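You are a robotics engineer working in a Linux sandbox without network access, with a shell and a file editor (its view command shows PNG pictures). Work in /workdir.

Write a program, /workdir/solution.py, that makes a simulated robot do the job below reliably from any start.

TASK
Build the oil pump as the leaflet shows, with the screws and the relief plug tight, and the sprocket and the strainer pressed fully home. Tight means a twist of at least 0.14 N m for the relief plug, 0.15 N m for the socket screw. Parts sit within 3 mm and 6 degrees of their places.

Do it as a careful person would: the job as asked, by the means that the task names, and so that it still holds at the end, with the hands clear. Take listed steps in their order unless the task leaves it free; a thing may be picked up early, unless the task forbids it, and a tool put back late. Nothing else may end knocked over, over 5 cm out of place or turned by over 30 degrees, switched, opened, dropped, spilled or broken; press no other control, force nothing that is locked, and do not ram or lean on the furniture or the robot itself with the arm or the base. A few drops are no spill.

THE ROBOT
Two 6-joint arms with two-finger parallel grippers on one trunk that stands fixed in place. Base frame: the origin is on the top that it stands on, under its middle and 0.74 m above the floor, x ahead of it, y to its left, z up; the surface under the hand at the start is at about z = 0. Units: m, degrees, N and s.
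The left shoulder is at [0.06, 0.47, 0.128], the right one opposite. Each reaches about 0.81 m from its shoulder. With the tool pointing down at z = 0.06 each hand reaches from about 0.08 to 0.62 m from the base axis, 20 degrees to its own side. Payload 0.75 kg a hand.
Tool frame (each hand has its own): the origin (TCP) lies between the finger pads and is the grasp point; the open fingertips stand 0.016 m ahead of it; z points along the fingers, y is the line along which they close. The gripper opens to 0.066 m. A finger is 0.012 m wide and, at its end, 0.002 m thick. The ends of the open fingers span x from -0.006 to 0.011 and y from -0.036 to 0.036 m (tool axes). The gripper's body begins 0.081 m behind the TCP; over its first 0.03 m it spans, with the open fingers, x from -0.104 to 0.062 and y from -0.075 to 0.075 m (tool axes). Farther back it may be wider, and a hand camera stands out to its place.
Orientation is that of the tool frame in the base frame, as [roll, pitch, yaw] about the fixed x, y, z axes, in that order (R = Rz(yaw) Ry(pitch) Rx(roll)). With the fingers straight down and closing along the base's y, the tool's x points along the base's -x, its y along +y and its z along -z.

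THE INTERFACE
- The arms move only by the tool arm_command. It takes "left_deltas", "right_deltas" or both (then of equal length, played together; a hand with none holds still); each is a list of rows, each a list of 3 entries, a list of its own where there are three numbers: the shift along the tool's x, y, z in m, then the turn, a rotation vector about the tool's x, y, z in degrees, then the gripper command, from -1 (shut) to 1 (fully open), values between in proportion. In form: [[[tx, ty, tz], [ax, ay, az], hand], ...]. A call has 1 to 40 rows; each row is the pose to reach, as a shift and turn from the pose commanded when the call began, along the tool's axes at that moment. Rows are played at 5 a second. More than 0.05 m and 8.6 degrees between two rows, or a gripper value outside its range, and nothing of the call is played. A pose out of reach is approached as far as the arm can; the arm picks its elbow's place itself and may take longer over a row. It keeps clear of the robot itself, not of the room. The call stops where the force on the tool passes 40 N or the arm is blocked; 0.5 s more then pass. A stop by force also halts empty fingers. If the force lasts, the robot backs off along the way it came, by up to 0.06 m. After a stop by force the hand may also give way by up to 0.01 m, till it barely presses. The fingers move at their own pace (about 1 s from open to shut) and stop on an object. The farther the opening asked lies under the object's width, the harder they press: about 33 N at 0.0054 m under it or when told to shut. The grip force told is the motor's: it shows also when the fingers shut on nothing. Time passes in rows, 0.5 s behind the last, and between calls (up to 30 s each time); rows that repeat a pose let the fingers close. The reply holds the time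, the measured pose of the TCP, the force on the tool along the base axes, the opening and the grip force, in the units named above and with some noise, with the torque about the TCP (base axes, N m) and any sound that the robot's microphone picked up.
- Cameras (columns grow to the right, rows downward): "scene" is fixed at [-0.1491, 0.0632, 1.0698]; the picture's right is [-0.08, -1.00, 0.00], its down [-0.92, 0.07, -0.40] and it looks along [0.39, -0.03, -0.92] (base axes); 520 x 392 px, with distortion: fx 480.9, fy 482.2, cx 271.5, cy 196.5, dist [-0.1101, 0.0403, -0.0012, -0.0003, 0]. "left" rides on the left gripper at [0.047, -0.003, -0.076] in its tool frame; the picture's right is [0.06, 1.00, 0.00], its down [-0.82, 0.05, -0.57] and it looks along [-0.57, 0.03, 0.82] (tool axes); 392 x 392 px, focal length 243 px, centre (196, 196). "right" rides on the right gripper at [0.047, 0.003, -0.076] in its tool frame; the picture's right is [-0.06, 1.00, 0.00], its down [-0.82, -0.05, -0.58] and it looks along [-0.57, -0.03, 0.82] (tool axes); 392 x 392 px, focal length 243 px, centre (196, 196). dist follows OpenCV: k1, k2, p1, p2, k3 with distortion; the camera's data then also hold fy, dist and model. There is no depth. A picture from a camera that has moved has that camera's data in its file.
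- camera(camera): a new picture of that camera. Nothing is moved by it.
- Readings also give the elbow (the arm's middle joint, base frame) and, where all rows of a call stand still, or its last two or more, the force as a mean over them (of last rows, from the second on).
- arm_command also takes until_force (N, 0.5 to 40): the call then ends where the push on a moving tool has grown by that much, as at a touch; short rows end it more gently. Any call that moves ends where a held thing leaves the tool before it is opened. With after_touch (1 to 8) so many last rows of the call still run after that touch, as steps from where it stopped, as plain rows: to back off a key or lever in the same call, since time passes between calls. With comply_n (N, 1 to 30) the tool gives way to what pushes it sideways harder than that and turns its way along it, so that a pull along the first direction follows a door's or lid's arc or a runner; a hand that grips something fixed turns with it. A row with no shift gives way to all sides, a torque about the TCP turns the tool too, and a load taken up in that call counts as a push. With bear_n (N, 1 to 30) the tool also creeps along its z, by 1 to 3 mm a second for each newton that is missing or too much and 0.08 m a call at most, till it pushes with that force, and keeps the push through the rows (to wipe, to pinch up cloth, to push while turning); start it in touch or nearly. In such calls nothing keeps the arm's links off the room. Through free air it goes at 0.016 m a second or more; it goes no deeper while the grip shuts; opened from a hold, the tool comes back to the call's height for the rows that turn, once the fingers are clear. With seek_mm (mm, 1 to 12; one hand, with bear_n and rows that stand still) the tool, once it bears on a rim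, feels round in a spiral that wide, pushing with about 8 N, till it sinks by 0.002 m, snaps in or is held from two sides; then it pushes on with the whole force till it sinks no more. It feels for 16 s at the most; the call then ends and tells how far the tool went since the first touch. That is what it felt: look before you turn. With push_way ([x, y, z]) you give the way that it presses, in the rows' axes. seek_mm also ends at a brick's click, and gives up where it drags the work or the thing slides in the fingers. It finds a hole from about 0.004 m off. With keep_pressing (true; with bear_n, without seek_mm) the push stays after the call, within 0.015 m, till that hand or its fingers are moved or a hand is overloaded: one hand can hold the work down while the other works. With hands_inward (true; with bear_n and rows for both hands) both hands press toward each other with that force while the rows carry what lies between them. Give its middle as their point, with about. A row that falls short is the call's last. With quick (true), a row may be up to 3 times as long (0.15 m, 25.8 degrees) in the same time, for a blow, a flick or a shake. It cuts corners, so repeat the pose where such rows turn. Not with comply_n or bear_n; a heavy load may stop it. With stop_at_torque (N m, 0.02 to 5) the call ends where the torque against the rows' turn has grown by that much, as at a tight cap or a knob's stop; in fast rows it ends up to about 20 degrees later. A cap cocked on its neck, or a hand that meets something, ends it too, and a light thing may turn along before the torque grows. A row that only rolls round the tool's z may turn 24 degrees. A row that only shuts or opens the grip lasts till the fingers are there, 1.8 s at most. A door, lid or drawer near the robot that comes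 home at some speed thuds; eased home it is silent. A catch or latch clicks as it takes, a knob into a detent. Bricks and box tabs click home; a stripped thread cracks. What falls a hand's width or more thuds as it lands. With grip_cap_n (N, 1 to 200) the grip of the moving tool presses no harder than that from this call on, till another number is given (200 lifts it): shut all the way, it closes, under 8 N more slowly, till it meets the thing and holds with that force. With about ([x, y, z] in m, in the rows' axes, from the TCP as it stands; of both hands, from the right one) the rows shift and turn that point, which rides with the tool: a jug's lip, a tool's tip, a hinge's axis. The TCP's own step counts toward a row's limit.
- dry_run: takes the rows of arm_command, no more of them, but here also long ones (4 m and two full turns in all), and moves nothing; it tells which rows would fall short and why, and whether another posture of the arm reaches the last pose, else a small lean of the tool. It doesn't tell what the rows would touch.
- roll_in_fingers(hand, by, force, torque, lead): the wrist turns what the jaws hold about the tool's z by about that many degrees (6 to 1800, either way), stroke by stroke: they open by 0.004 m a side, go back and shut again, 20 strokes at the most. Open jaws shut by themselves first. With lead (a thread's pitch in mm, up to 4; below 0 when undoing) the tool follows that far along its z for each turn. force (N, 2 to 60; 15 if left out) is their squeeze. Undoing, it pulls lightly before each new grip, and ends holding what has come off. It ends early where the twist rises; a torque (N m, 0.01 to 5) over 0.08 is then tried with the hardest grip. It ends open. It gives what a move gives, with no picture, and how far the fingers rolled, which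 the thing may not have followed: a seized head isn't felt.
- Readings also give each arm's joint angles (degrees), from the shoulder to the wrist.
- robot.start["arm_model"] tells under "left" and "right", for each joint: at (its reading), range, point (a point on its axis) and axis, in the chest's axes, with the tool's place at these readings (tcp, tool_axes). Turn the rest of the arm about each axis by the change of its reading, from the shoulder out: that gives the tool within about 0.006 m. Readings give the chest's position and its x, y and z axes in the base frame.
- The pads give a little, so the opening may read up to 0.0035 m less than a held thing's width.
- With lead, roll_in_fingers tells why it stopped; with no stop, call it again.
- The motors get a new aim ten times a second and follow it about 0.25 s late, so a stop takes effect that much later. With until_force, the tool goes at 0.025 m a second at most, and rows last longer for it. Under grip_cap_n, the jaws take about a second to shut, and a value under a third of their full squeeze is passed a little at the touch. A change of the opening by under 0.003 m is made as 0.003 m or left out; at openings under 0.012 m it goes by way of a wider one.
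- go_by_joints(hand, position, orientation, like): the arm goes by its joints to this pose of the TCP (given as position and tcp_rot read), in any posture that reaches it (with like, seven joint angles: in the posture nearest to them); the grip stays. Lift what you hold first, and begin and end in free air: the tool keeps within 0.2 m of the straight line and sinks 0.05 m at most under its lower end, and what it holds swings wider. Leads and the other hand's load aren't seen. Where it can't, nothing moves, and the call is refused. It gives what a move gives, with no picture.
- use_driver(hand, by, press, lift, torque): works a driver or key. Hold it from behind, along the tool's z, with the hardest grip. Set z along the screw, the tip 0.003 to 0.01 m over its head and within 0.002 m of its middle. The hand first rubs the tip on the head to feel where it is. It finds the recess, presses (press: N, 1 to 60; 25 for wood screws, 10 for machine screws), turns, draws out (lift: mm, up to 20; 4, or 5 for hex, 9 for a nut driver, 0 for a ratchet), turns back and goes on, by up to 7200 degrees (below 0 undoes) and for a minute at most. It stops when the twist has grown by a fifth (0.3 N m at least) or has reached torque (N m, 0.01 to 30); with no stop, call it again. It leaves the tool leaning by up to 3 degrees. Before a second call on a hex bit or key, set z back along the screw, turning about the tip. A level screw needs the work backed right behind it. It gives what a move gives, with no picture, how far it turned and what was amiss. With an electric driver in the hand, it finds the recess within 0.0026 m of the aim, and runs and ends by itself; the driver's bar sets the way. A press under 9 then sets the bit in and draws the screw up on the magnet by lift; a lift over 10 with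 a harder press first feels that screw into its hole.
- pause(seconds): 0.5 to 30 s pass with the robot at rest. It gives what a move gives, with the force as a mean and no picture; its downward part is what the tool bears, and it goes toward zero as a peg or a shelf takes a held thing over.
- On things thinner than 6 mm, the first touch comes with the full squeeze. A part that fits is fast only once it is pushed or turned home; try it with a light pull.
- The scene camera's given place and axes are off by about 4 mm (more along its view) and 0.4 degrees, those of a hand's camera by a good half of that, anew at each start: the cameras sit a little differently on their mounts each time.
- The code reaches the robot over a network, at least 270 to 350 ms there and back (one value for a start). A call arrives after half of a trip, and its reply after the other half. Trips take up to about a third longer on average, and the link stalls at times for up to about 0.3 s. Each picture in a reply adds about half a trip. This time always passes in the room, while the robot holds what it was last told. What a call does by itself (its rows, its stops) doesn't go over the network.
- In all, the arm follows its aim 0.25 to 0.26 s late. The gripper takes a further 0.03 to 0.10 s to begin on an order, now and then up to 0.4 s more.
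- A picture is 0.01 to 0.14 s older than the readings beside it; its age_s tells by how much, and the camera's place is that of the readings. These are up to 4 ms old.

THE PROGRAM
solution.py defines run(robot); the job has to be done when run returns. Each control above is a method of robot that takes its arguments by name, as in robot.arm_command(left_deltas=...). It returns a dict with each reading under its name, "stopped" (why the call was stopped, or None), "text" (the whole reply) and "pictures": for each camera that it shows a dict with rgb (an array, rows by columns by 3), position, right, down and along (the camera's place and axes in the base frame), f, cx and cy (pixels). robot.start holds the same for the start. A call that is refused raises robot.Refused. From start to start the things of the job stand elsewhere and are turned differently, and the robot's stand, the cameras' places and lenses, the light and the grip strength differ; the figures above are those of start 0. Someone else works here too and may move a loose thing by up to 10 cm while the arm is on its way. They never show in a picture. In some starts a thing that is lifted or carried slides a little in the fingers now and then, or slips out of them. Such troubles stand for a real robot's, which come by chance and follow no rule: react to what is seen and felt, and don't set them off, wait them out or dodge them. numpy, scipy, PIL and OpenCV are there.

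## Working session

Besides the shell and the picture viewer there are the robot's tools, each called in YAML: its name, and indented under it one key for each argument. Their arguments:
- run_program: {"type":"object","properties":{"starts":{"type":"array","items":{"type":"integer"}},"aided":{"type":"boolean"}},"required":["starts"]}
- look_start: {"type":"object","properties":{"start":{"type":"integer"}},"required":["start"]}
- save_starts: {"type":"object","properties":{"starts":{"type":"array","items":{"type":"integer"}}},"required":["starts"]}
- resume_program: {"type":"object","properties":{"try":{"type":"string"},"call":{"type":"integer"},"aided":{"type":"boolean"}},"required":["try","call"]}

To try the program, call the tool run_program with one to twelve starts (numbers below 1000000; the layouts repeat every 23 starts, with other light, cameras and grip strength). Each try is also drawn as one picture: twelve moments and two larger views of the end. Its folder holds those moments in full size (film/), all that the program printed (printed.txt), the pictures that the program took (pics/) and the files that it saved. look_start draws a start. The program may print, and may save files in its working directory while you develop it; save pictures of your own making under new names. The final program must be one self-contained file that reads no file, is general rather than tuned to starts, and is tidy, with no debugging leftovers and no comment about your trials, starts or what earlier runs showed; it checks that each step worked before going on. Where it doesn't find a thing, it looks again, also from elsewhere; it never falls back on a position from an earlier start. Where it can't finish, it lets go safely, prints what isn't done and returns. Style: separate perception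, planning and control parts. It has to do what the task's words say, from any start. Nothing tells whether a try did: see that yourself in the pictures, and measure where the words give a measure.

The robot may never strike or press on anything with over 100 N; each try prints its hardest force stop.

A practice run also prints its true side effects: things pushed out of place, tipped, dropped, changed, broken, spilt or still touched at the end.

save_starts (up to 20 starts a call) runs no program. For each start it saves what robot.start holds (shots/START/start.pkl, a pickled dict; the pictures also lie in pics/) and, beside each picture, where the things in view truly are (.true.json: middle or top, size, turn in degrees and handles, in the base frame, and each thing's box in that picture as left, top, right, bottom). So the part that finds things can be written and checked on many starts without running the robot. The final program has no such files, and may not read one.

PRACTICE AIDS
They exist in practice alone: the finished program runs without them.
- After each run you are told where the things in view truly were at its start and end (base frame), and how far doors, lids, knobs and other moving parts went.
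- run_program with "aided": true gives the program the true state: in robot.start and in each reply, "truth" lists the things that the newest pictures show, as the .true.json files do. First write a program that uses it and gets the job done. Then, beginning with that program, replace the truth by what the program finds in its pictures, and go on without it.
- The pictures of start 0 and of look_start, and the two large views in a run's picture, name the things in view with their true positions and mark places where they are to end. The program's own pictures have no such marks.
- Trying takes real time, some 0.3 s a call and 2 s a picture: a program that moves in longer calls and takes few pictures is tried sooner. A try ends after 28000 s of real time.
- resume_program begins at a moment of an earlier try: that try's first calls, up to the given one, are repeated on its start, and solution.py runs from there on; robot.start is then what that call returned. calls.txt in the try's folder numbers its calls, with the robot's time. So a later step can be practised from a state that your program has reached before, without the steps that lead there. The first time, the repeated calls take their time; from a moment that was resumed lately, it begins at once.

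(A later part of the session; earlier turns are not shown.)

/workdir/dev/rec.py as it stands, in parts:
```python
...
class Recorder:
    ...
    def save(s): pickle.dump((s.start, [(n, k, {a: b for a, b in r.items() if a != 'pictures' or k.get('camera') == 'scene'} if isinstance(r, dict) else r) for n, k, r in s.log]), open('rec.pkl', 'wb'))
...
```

View /workdir/runs/072_start184/film.png

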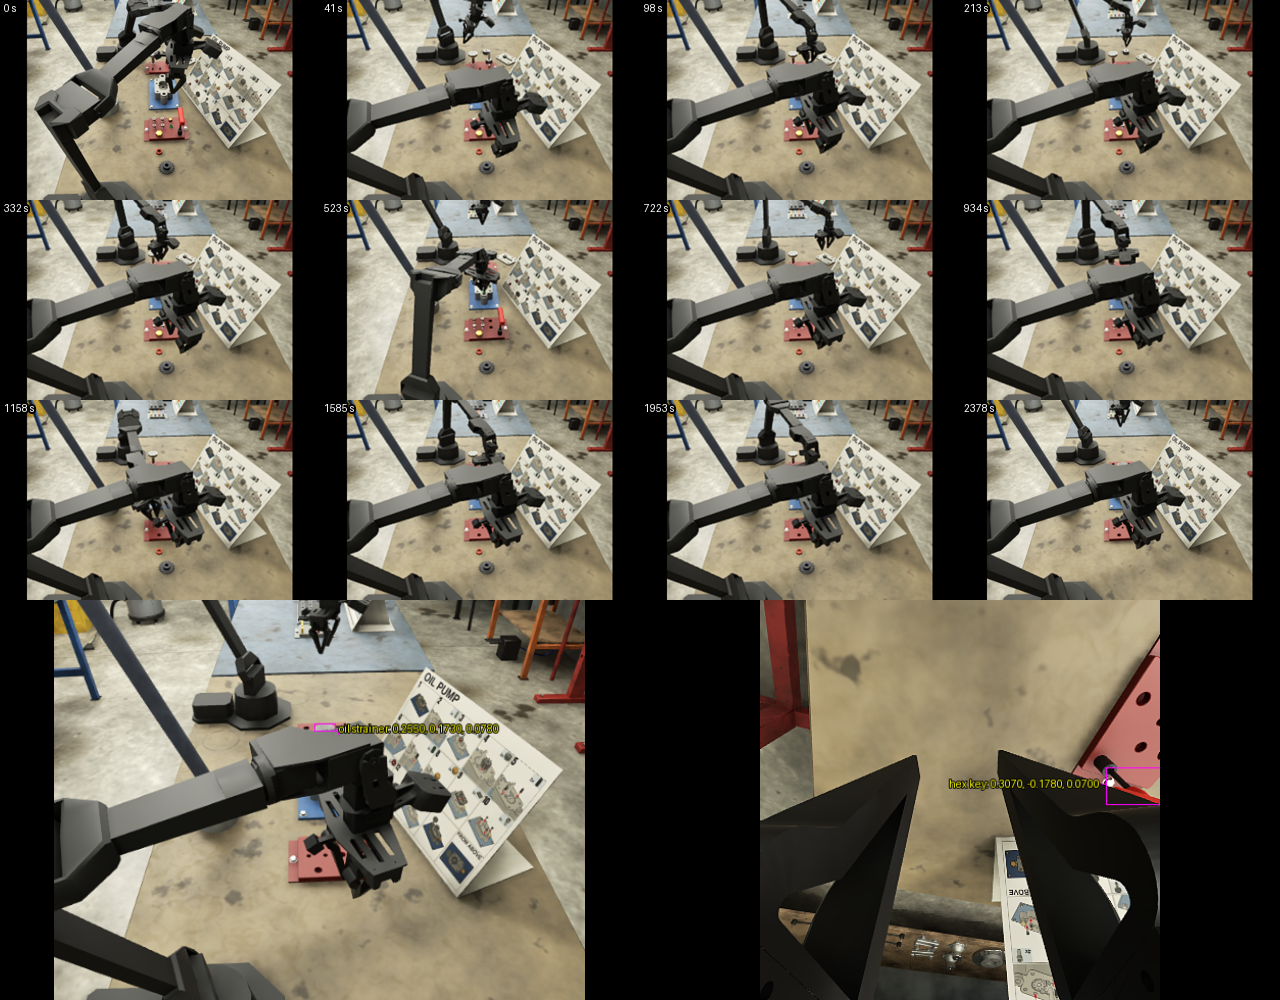

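View /workdir/tmp/v0.png

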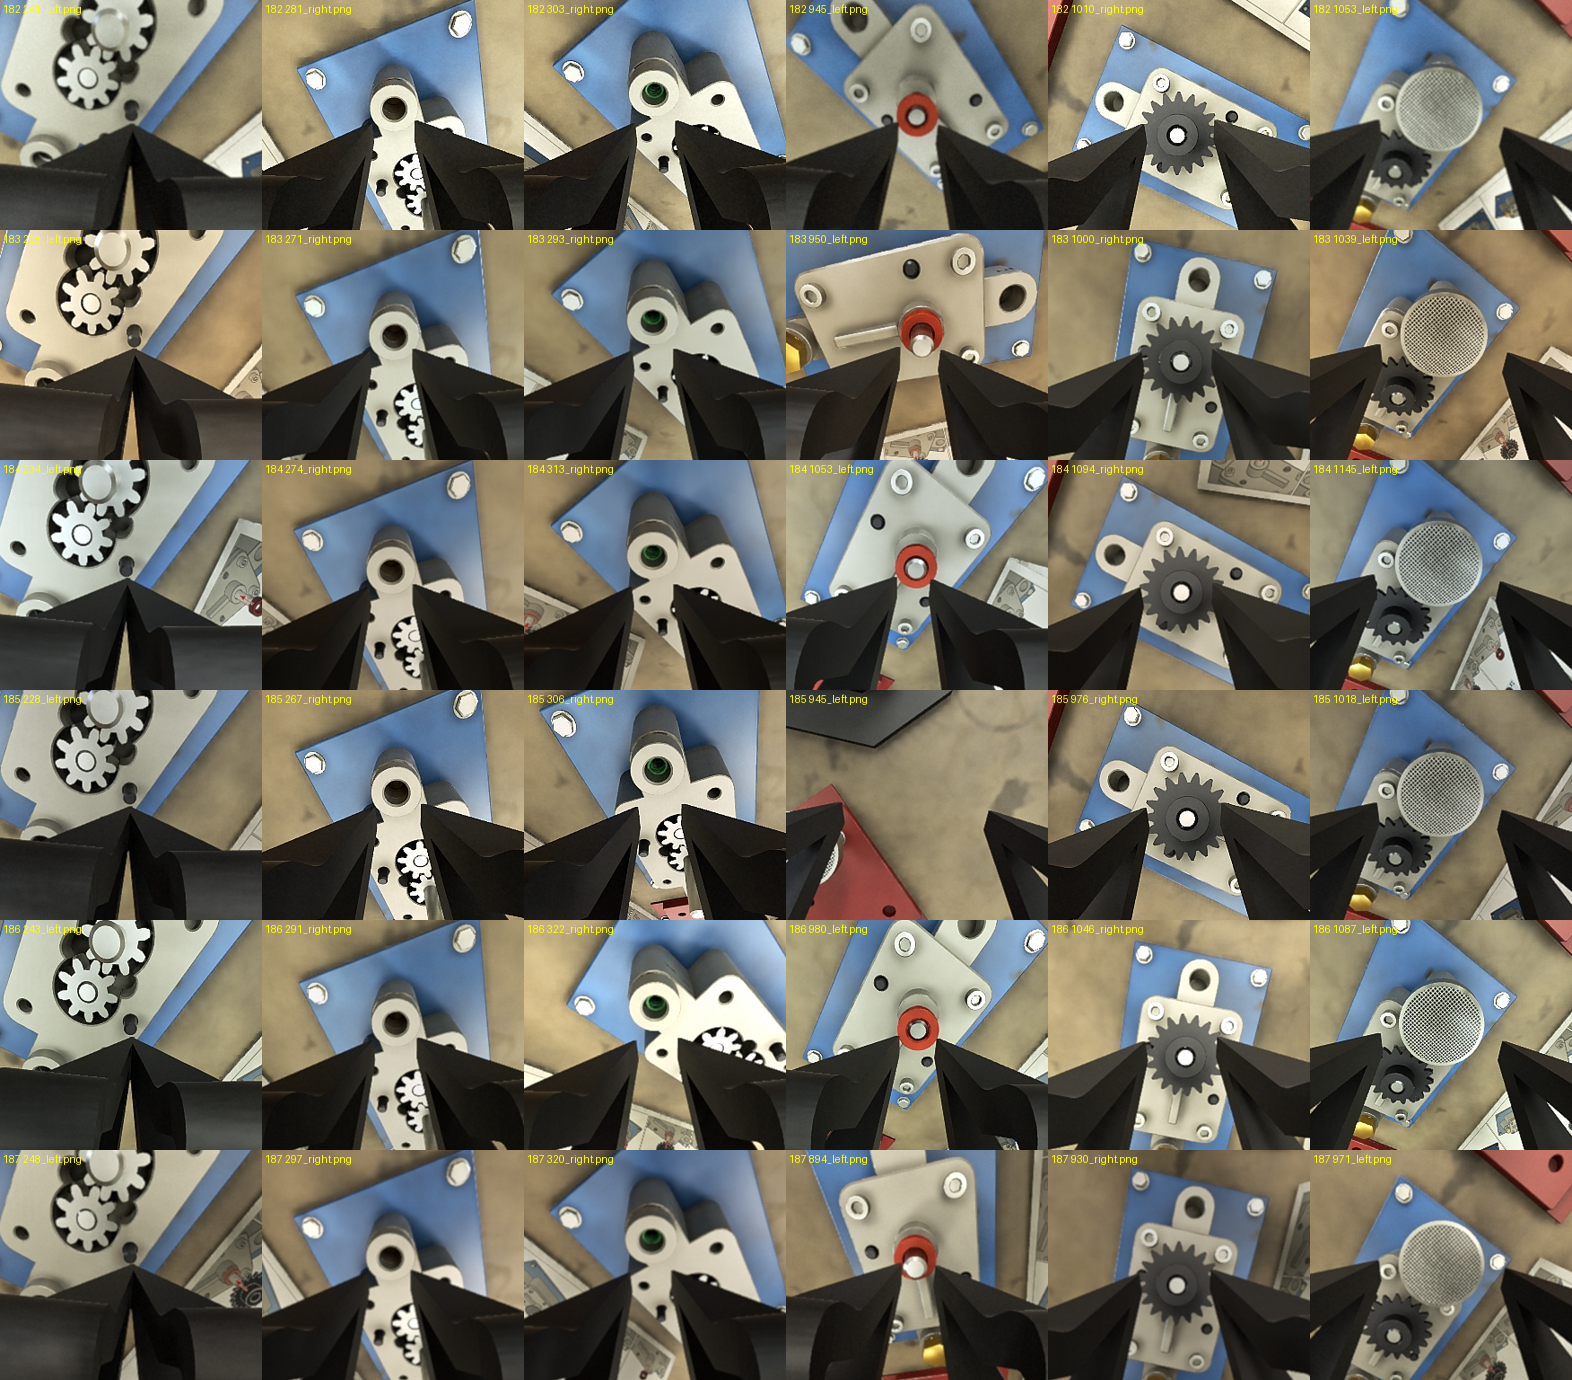

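View /workdir/tmp/v1.png

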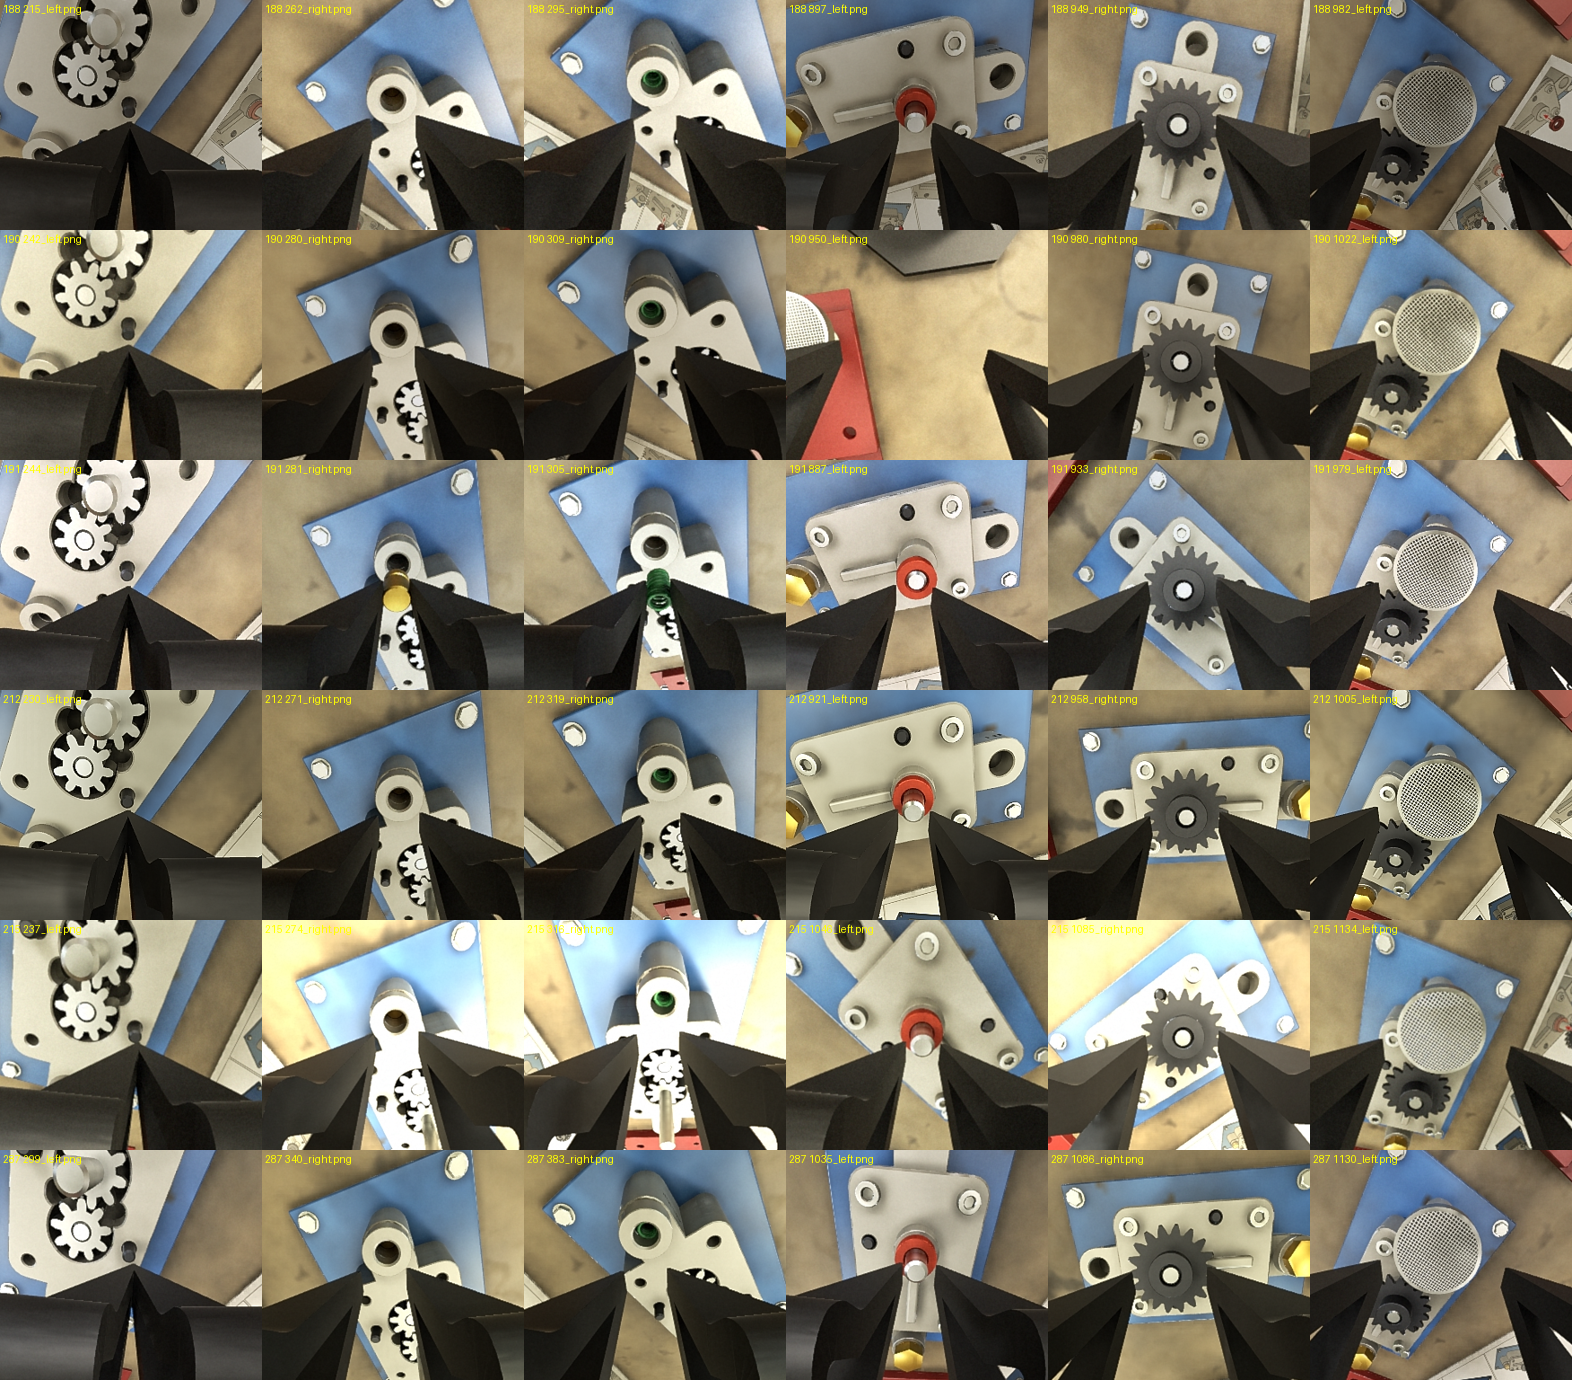

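```bash
cd /workdir && grep -n -i "passed its limit\|left the tool\|thud" runs/072_start*/calls.txt | cut -c1-260 | head; head -3 runs/072_start191/calls.txt | cut -c1-200; for s in 185 190; do ls runs/072_start$s/pics | grep png | sort -n | tail -24 | tr '\n' ' '; echo; done; ls runs/072_start191/pics | grep png | sort -n | awk -F_ '$1>40 && $1<335' | tr '\n' ' '; echo; ls runs/072_start184/pics | grep png | sort -n | awk -F_ '$1>400 && $1<600' | tr '\n' ' '; for d in runs/072_start*; do echo -n "$(basename $d) snaps: "; grep -c -i snap $d/calls.txt; done
```

```text
1 1.0 s go_by_joints
2 2.1 s go_by_joints
3 5.5 s arm_command
861_left.png 880_left.png 882_left.png 893_left.png 895_left.png 902_left.png 904_left.png 925_left.png 928_left.png 941_left.png 945_left.png 947_scene.png 949_right.png 952_right.png 954_right.png 962_right.png 964_right.png 976_right.png 981_left.png 995_left.png 997_left.png 1005_left.png 1007_left.png 1018_left.png 
814_left.png 817_left.png 870_left.png 890_right.png 892_right.png 903_right.png 905_right.png 925_right.png 929_left.png 946_left.png 950_left.png 952_scene.png 954_right.png 956_right.png 958_right.png 967_right.png 969_right.png 980_right.png 984_left.png 996_left.png 998_left.png 1007_left.png 1009_left.png 1022_left.png 
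041_right.png 045_left.png 048_left.png 058_left.png 061_left.png 071_left.png 073_left.png 076_left.png 086_left.png 088_left.png 094_left.png 105_left.png 118_left.png 120_left.png 132_left.png 134_left.png 146_left.png 151_left.png 153_left.png 165_left.png 167_left.png 181_left.png 185_left.png 199_left.png 202_left.png 216_left.png 218_left.png 226_left.png 228_left.png 241_left.png 244_left.png 257_right.png 260_right.png 270_right.png 273_right.png 281_right.png 283_right.png 293_right.png 295_right.png 298_right.png 305_right.png 307_right.png 315_right.png 317_right.png 319_right.png 327_right.png 329_right.png 
402_left.png 404_left.png 419_left.png 422_left.png 424_left.png 426_left.png 428_left.png 430_left.png 440_left.png 442_left.png 444_left.png 446_left.png 449_left.png 451_left.png 458_left.png 460_left.png 463_left.png 466_left.png 469_right.png 471_right.png 486_left.png 488_left.png 490_left.png 492_left.png 495_left.png 497_left.png 508_left.png 520_left.png 522_left.png 531_left.png 533_left.png 543_left.png 550_left.png 552_left.png 554_left.png 564_left.png 566_left.png 570_left.png 581_left.png 584_right.png 587_right.png 598_right.png 072_start182 snaps: 0
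072_start183 snaps: 0
072_start184 snaps: 0
072_start185 snaps: 0
072_start186 snaps: 0
072_start187 snaps: 0
072_start188 snaps: 0
072_start190 snaps: 0
072_start191 snaps: 0
072_start212 snaps: 0
072_start215 snaps: 0
072_start287 snaps: 0
```

```bash
cd /workdir && sed -n 1,250p runs/072_start191/calls.txt | awk '{print $1":"$2":"$4}' | grep -n "go_by_joints\|pause" | tr '\n' ' '; cat > tmp/v2.py <<'E'
from PIL import Image,ImageDraw
items=[(185,'925_left'),(185,'928_left'),(190,'925_right'),(190,'929_left'),(191,'293_right'),(191,'315_right'),
(191,'094_left'),(191,'105_left'),(191,'146_left'),(191,'181_left'),(191,'202_left'),(191,'241_left'),
(184,'419_left'),(184,'422_left'),(184,'428_left'),(184,'444_left'),(184,'451_left'),(184,'460_left'),
(184,'469_right'),(184,'488_left'),(184,'497_left'),(184,'522_left'),(184,'552_left'),(184,'581_left')]
out=Image.new('RGB',(6*250,4*250))
for k,(s,p) in enumerate(items):
    im=Image.open(f'runs/072_start{s}/pics/{p}.png').convert('RGB').resize((250,250)); ImageDraw.Draw(im).text((3,3),f'{s} {p}',fill=(255,255,0)); out.paste(im,(250*(k%6),250*(k//6)))
out.save('tmp/v2.png')
E
python tmp/v2.py
```

```text
1:1:1.0:go_by_joints 2:2:2.1:go_by_joints 41:41:88.0:go_by_joints 63:63:128.6:go_by_joints 103:103:189.7:go_by_joints 132:132:242.2:go_by_joints 163:163:297.7:go_by_joints 164:164:298.7:go_by_joints 187:187:340.5:go_by_joints 229:229:421.6:go_by_joints 237:237:437.2:go_by_joints 
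```

View /workdir/tmp/v2.png

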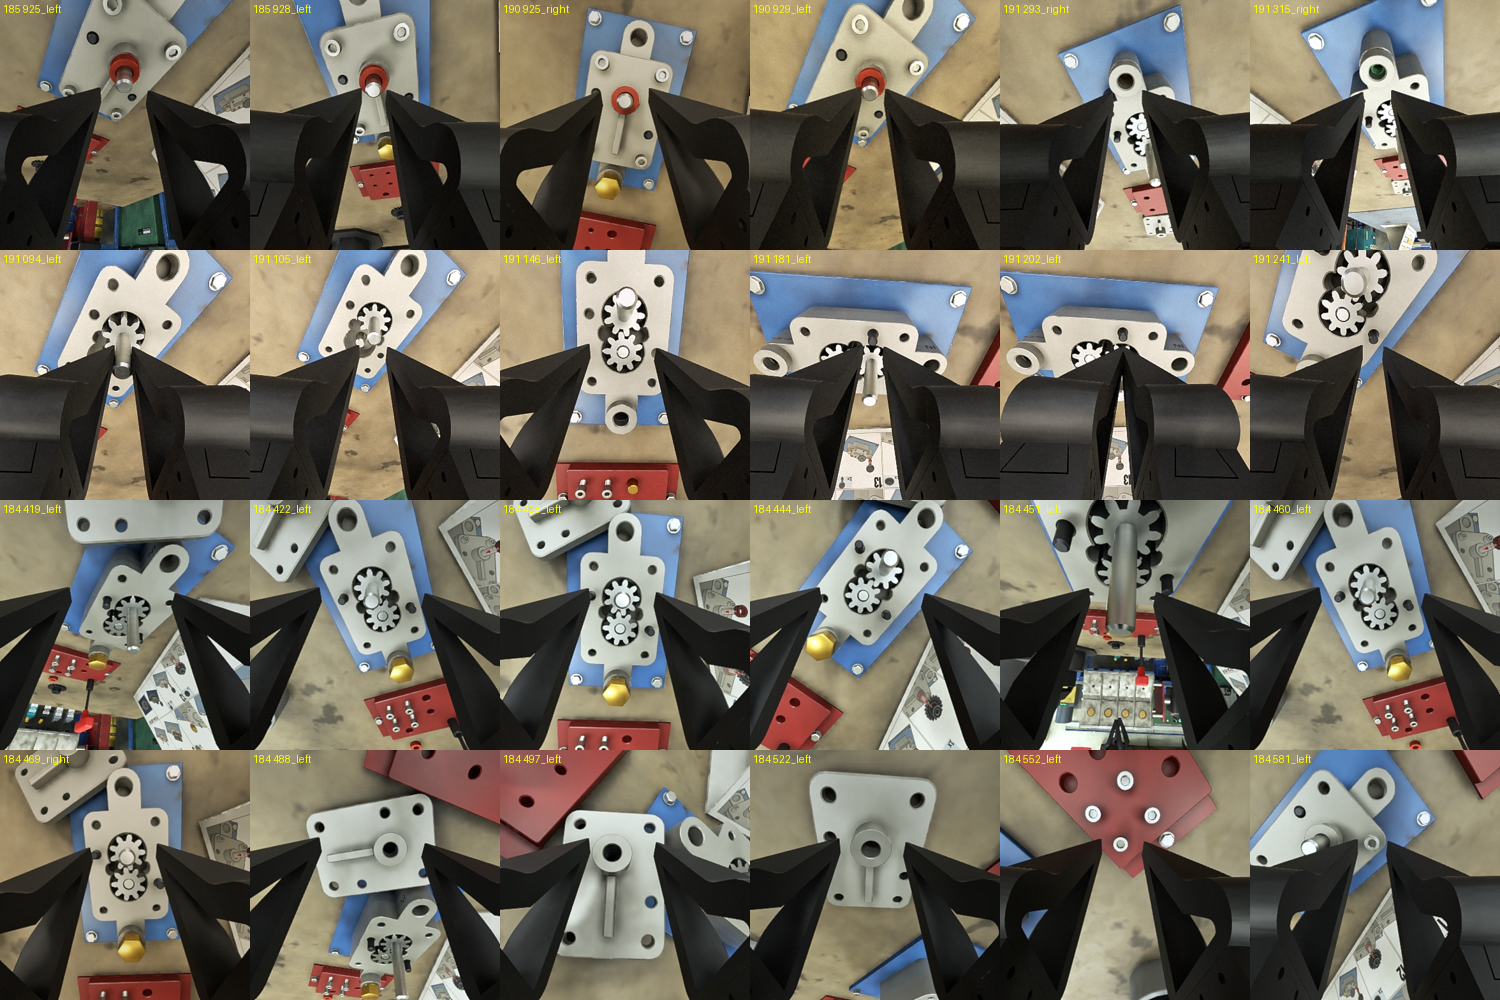

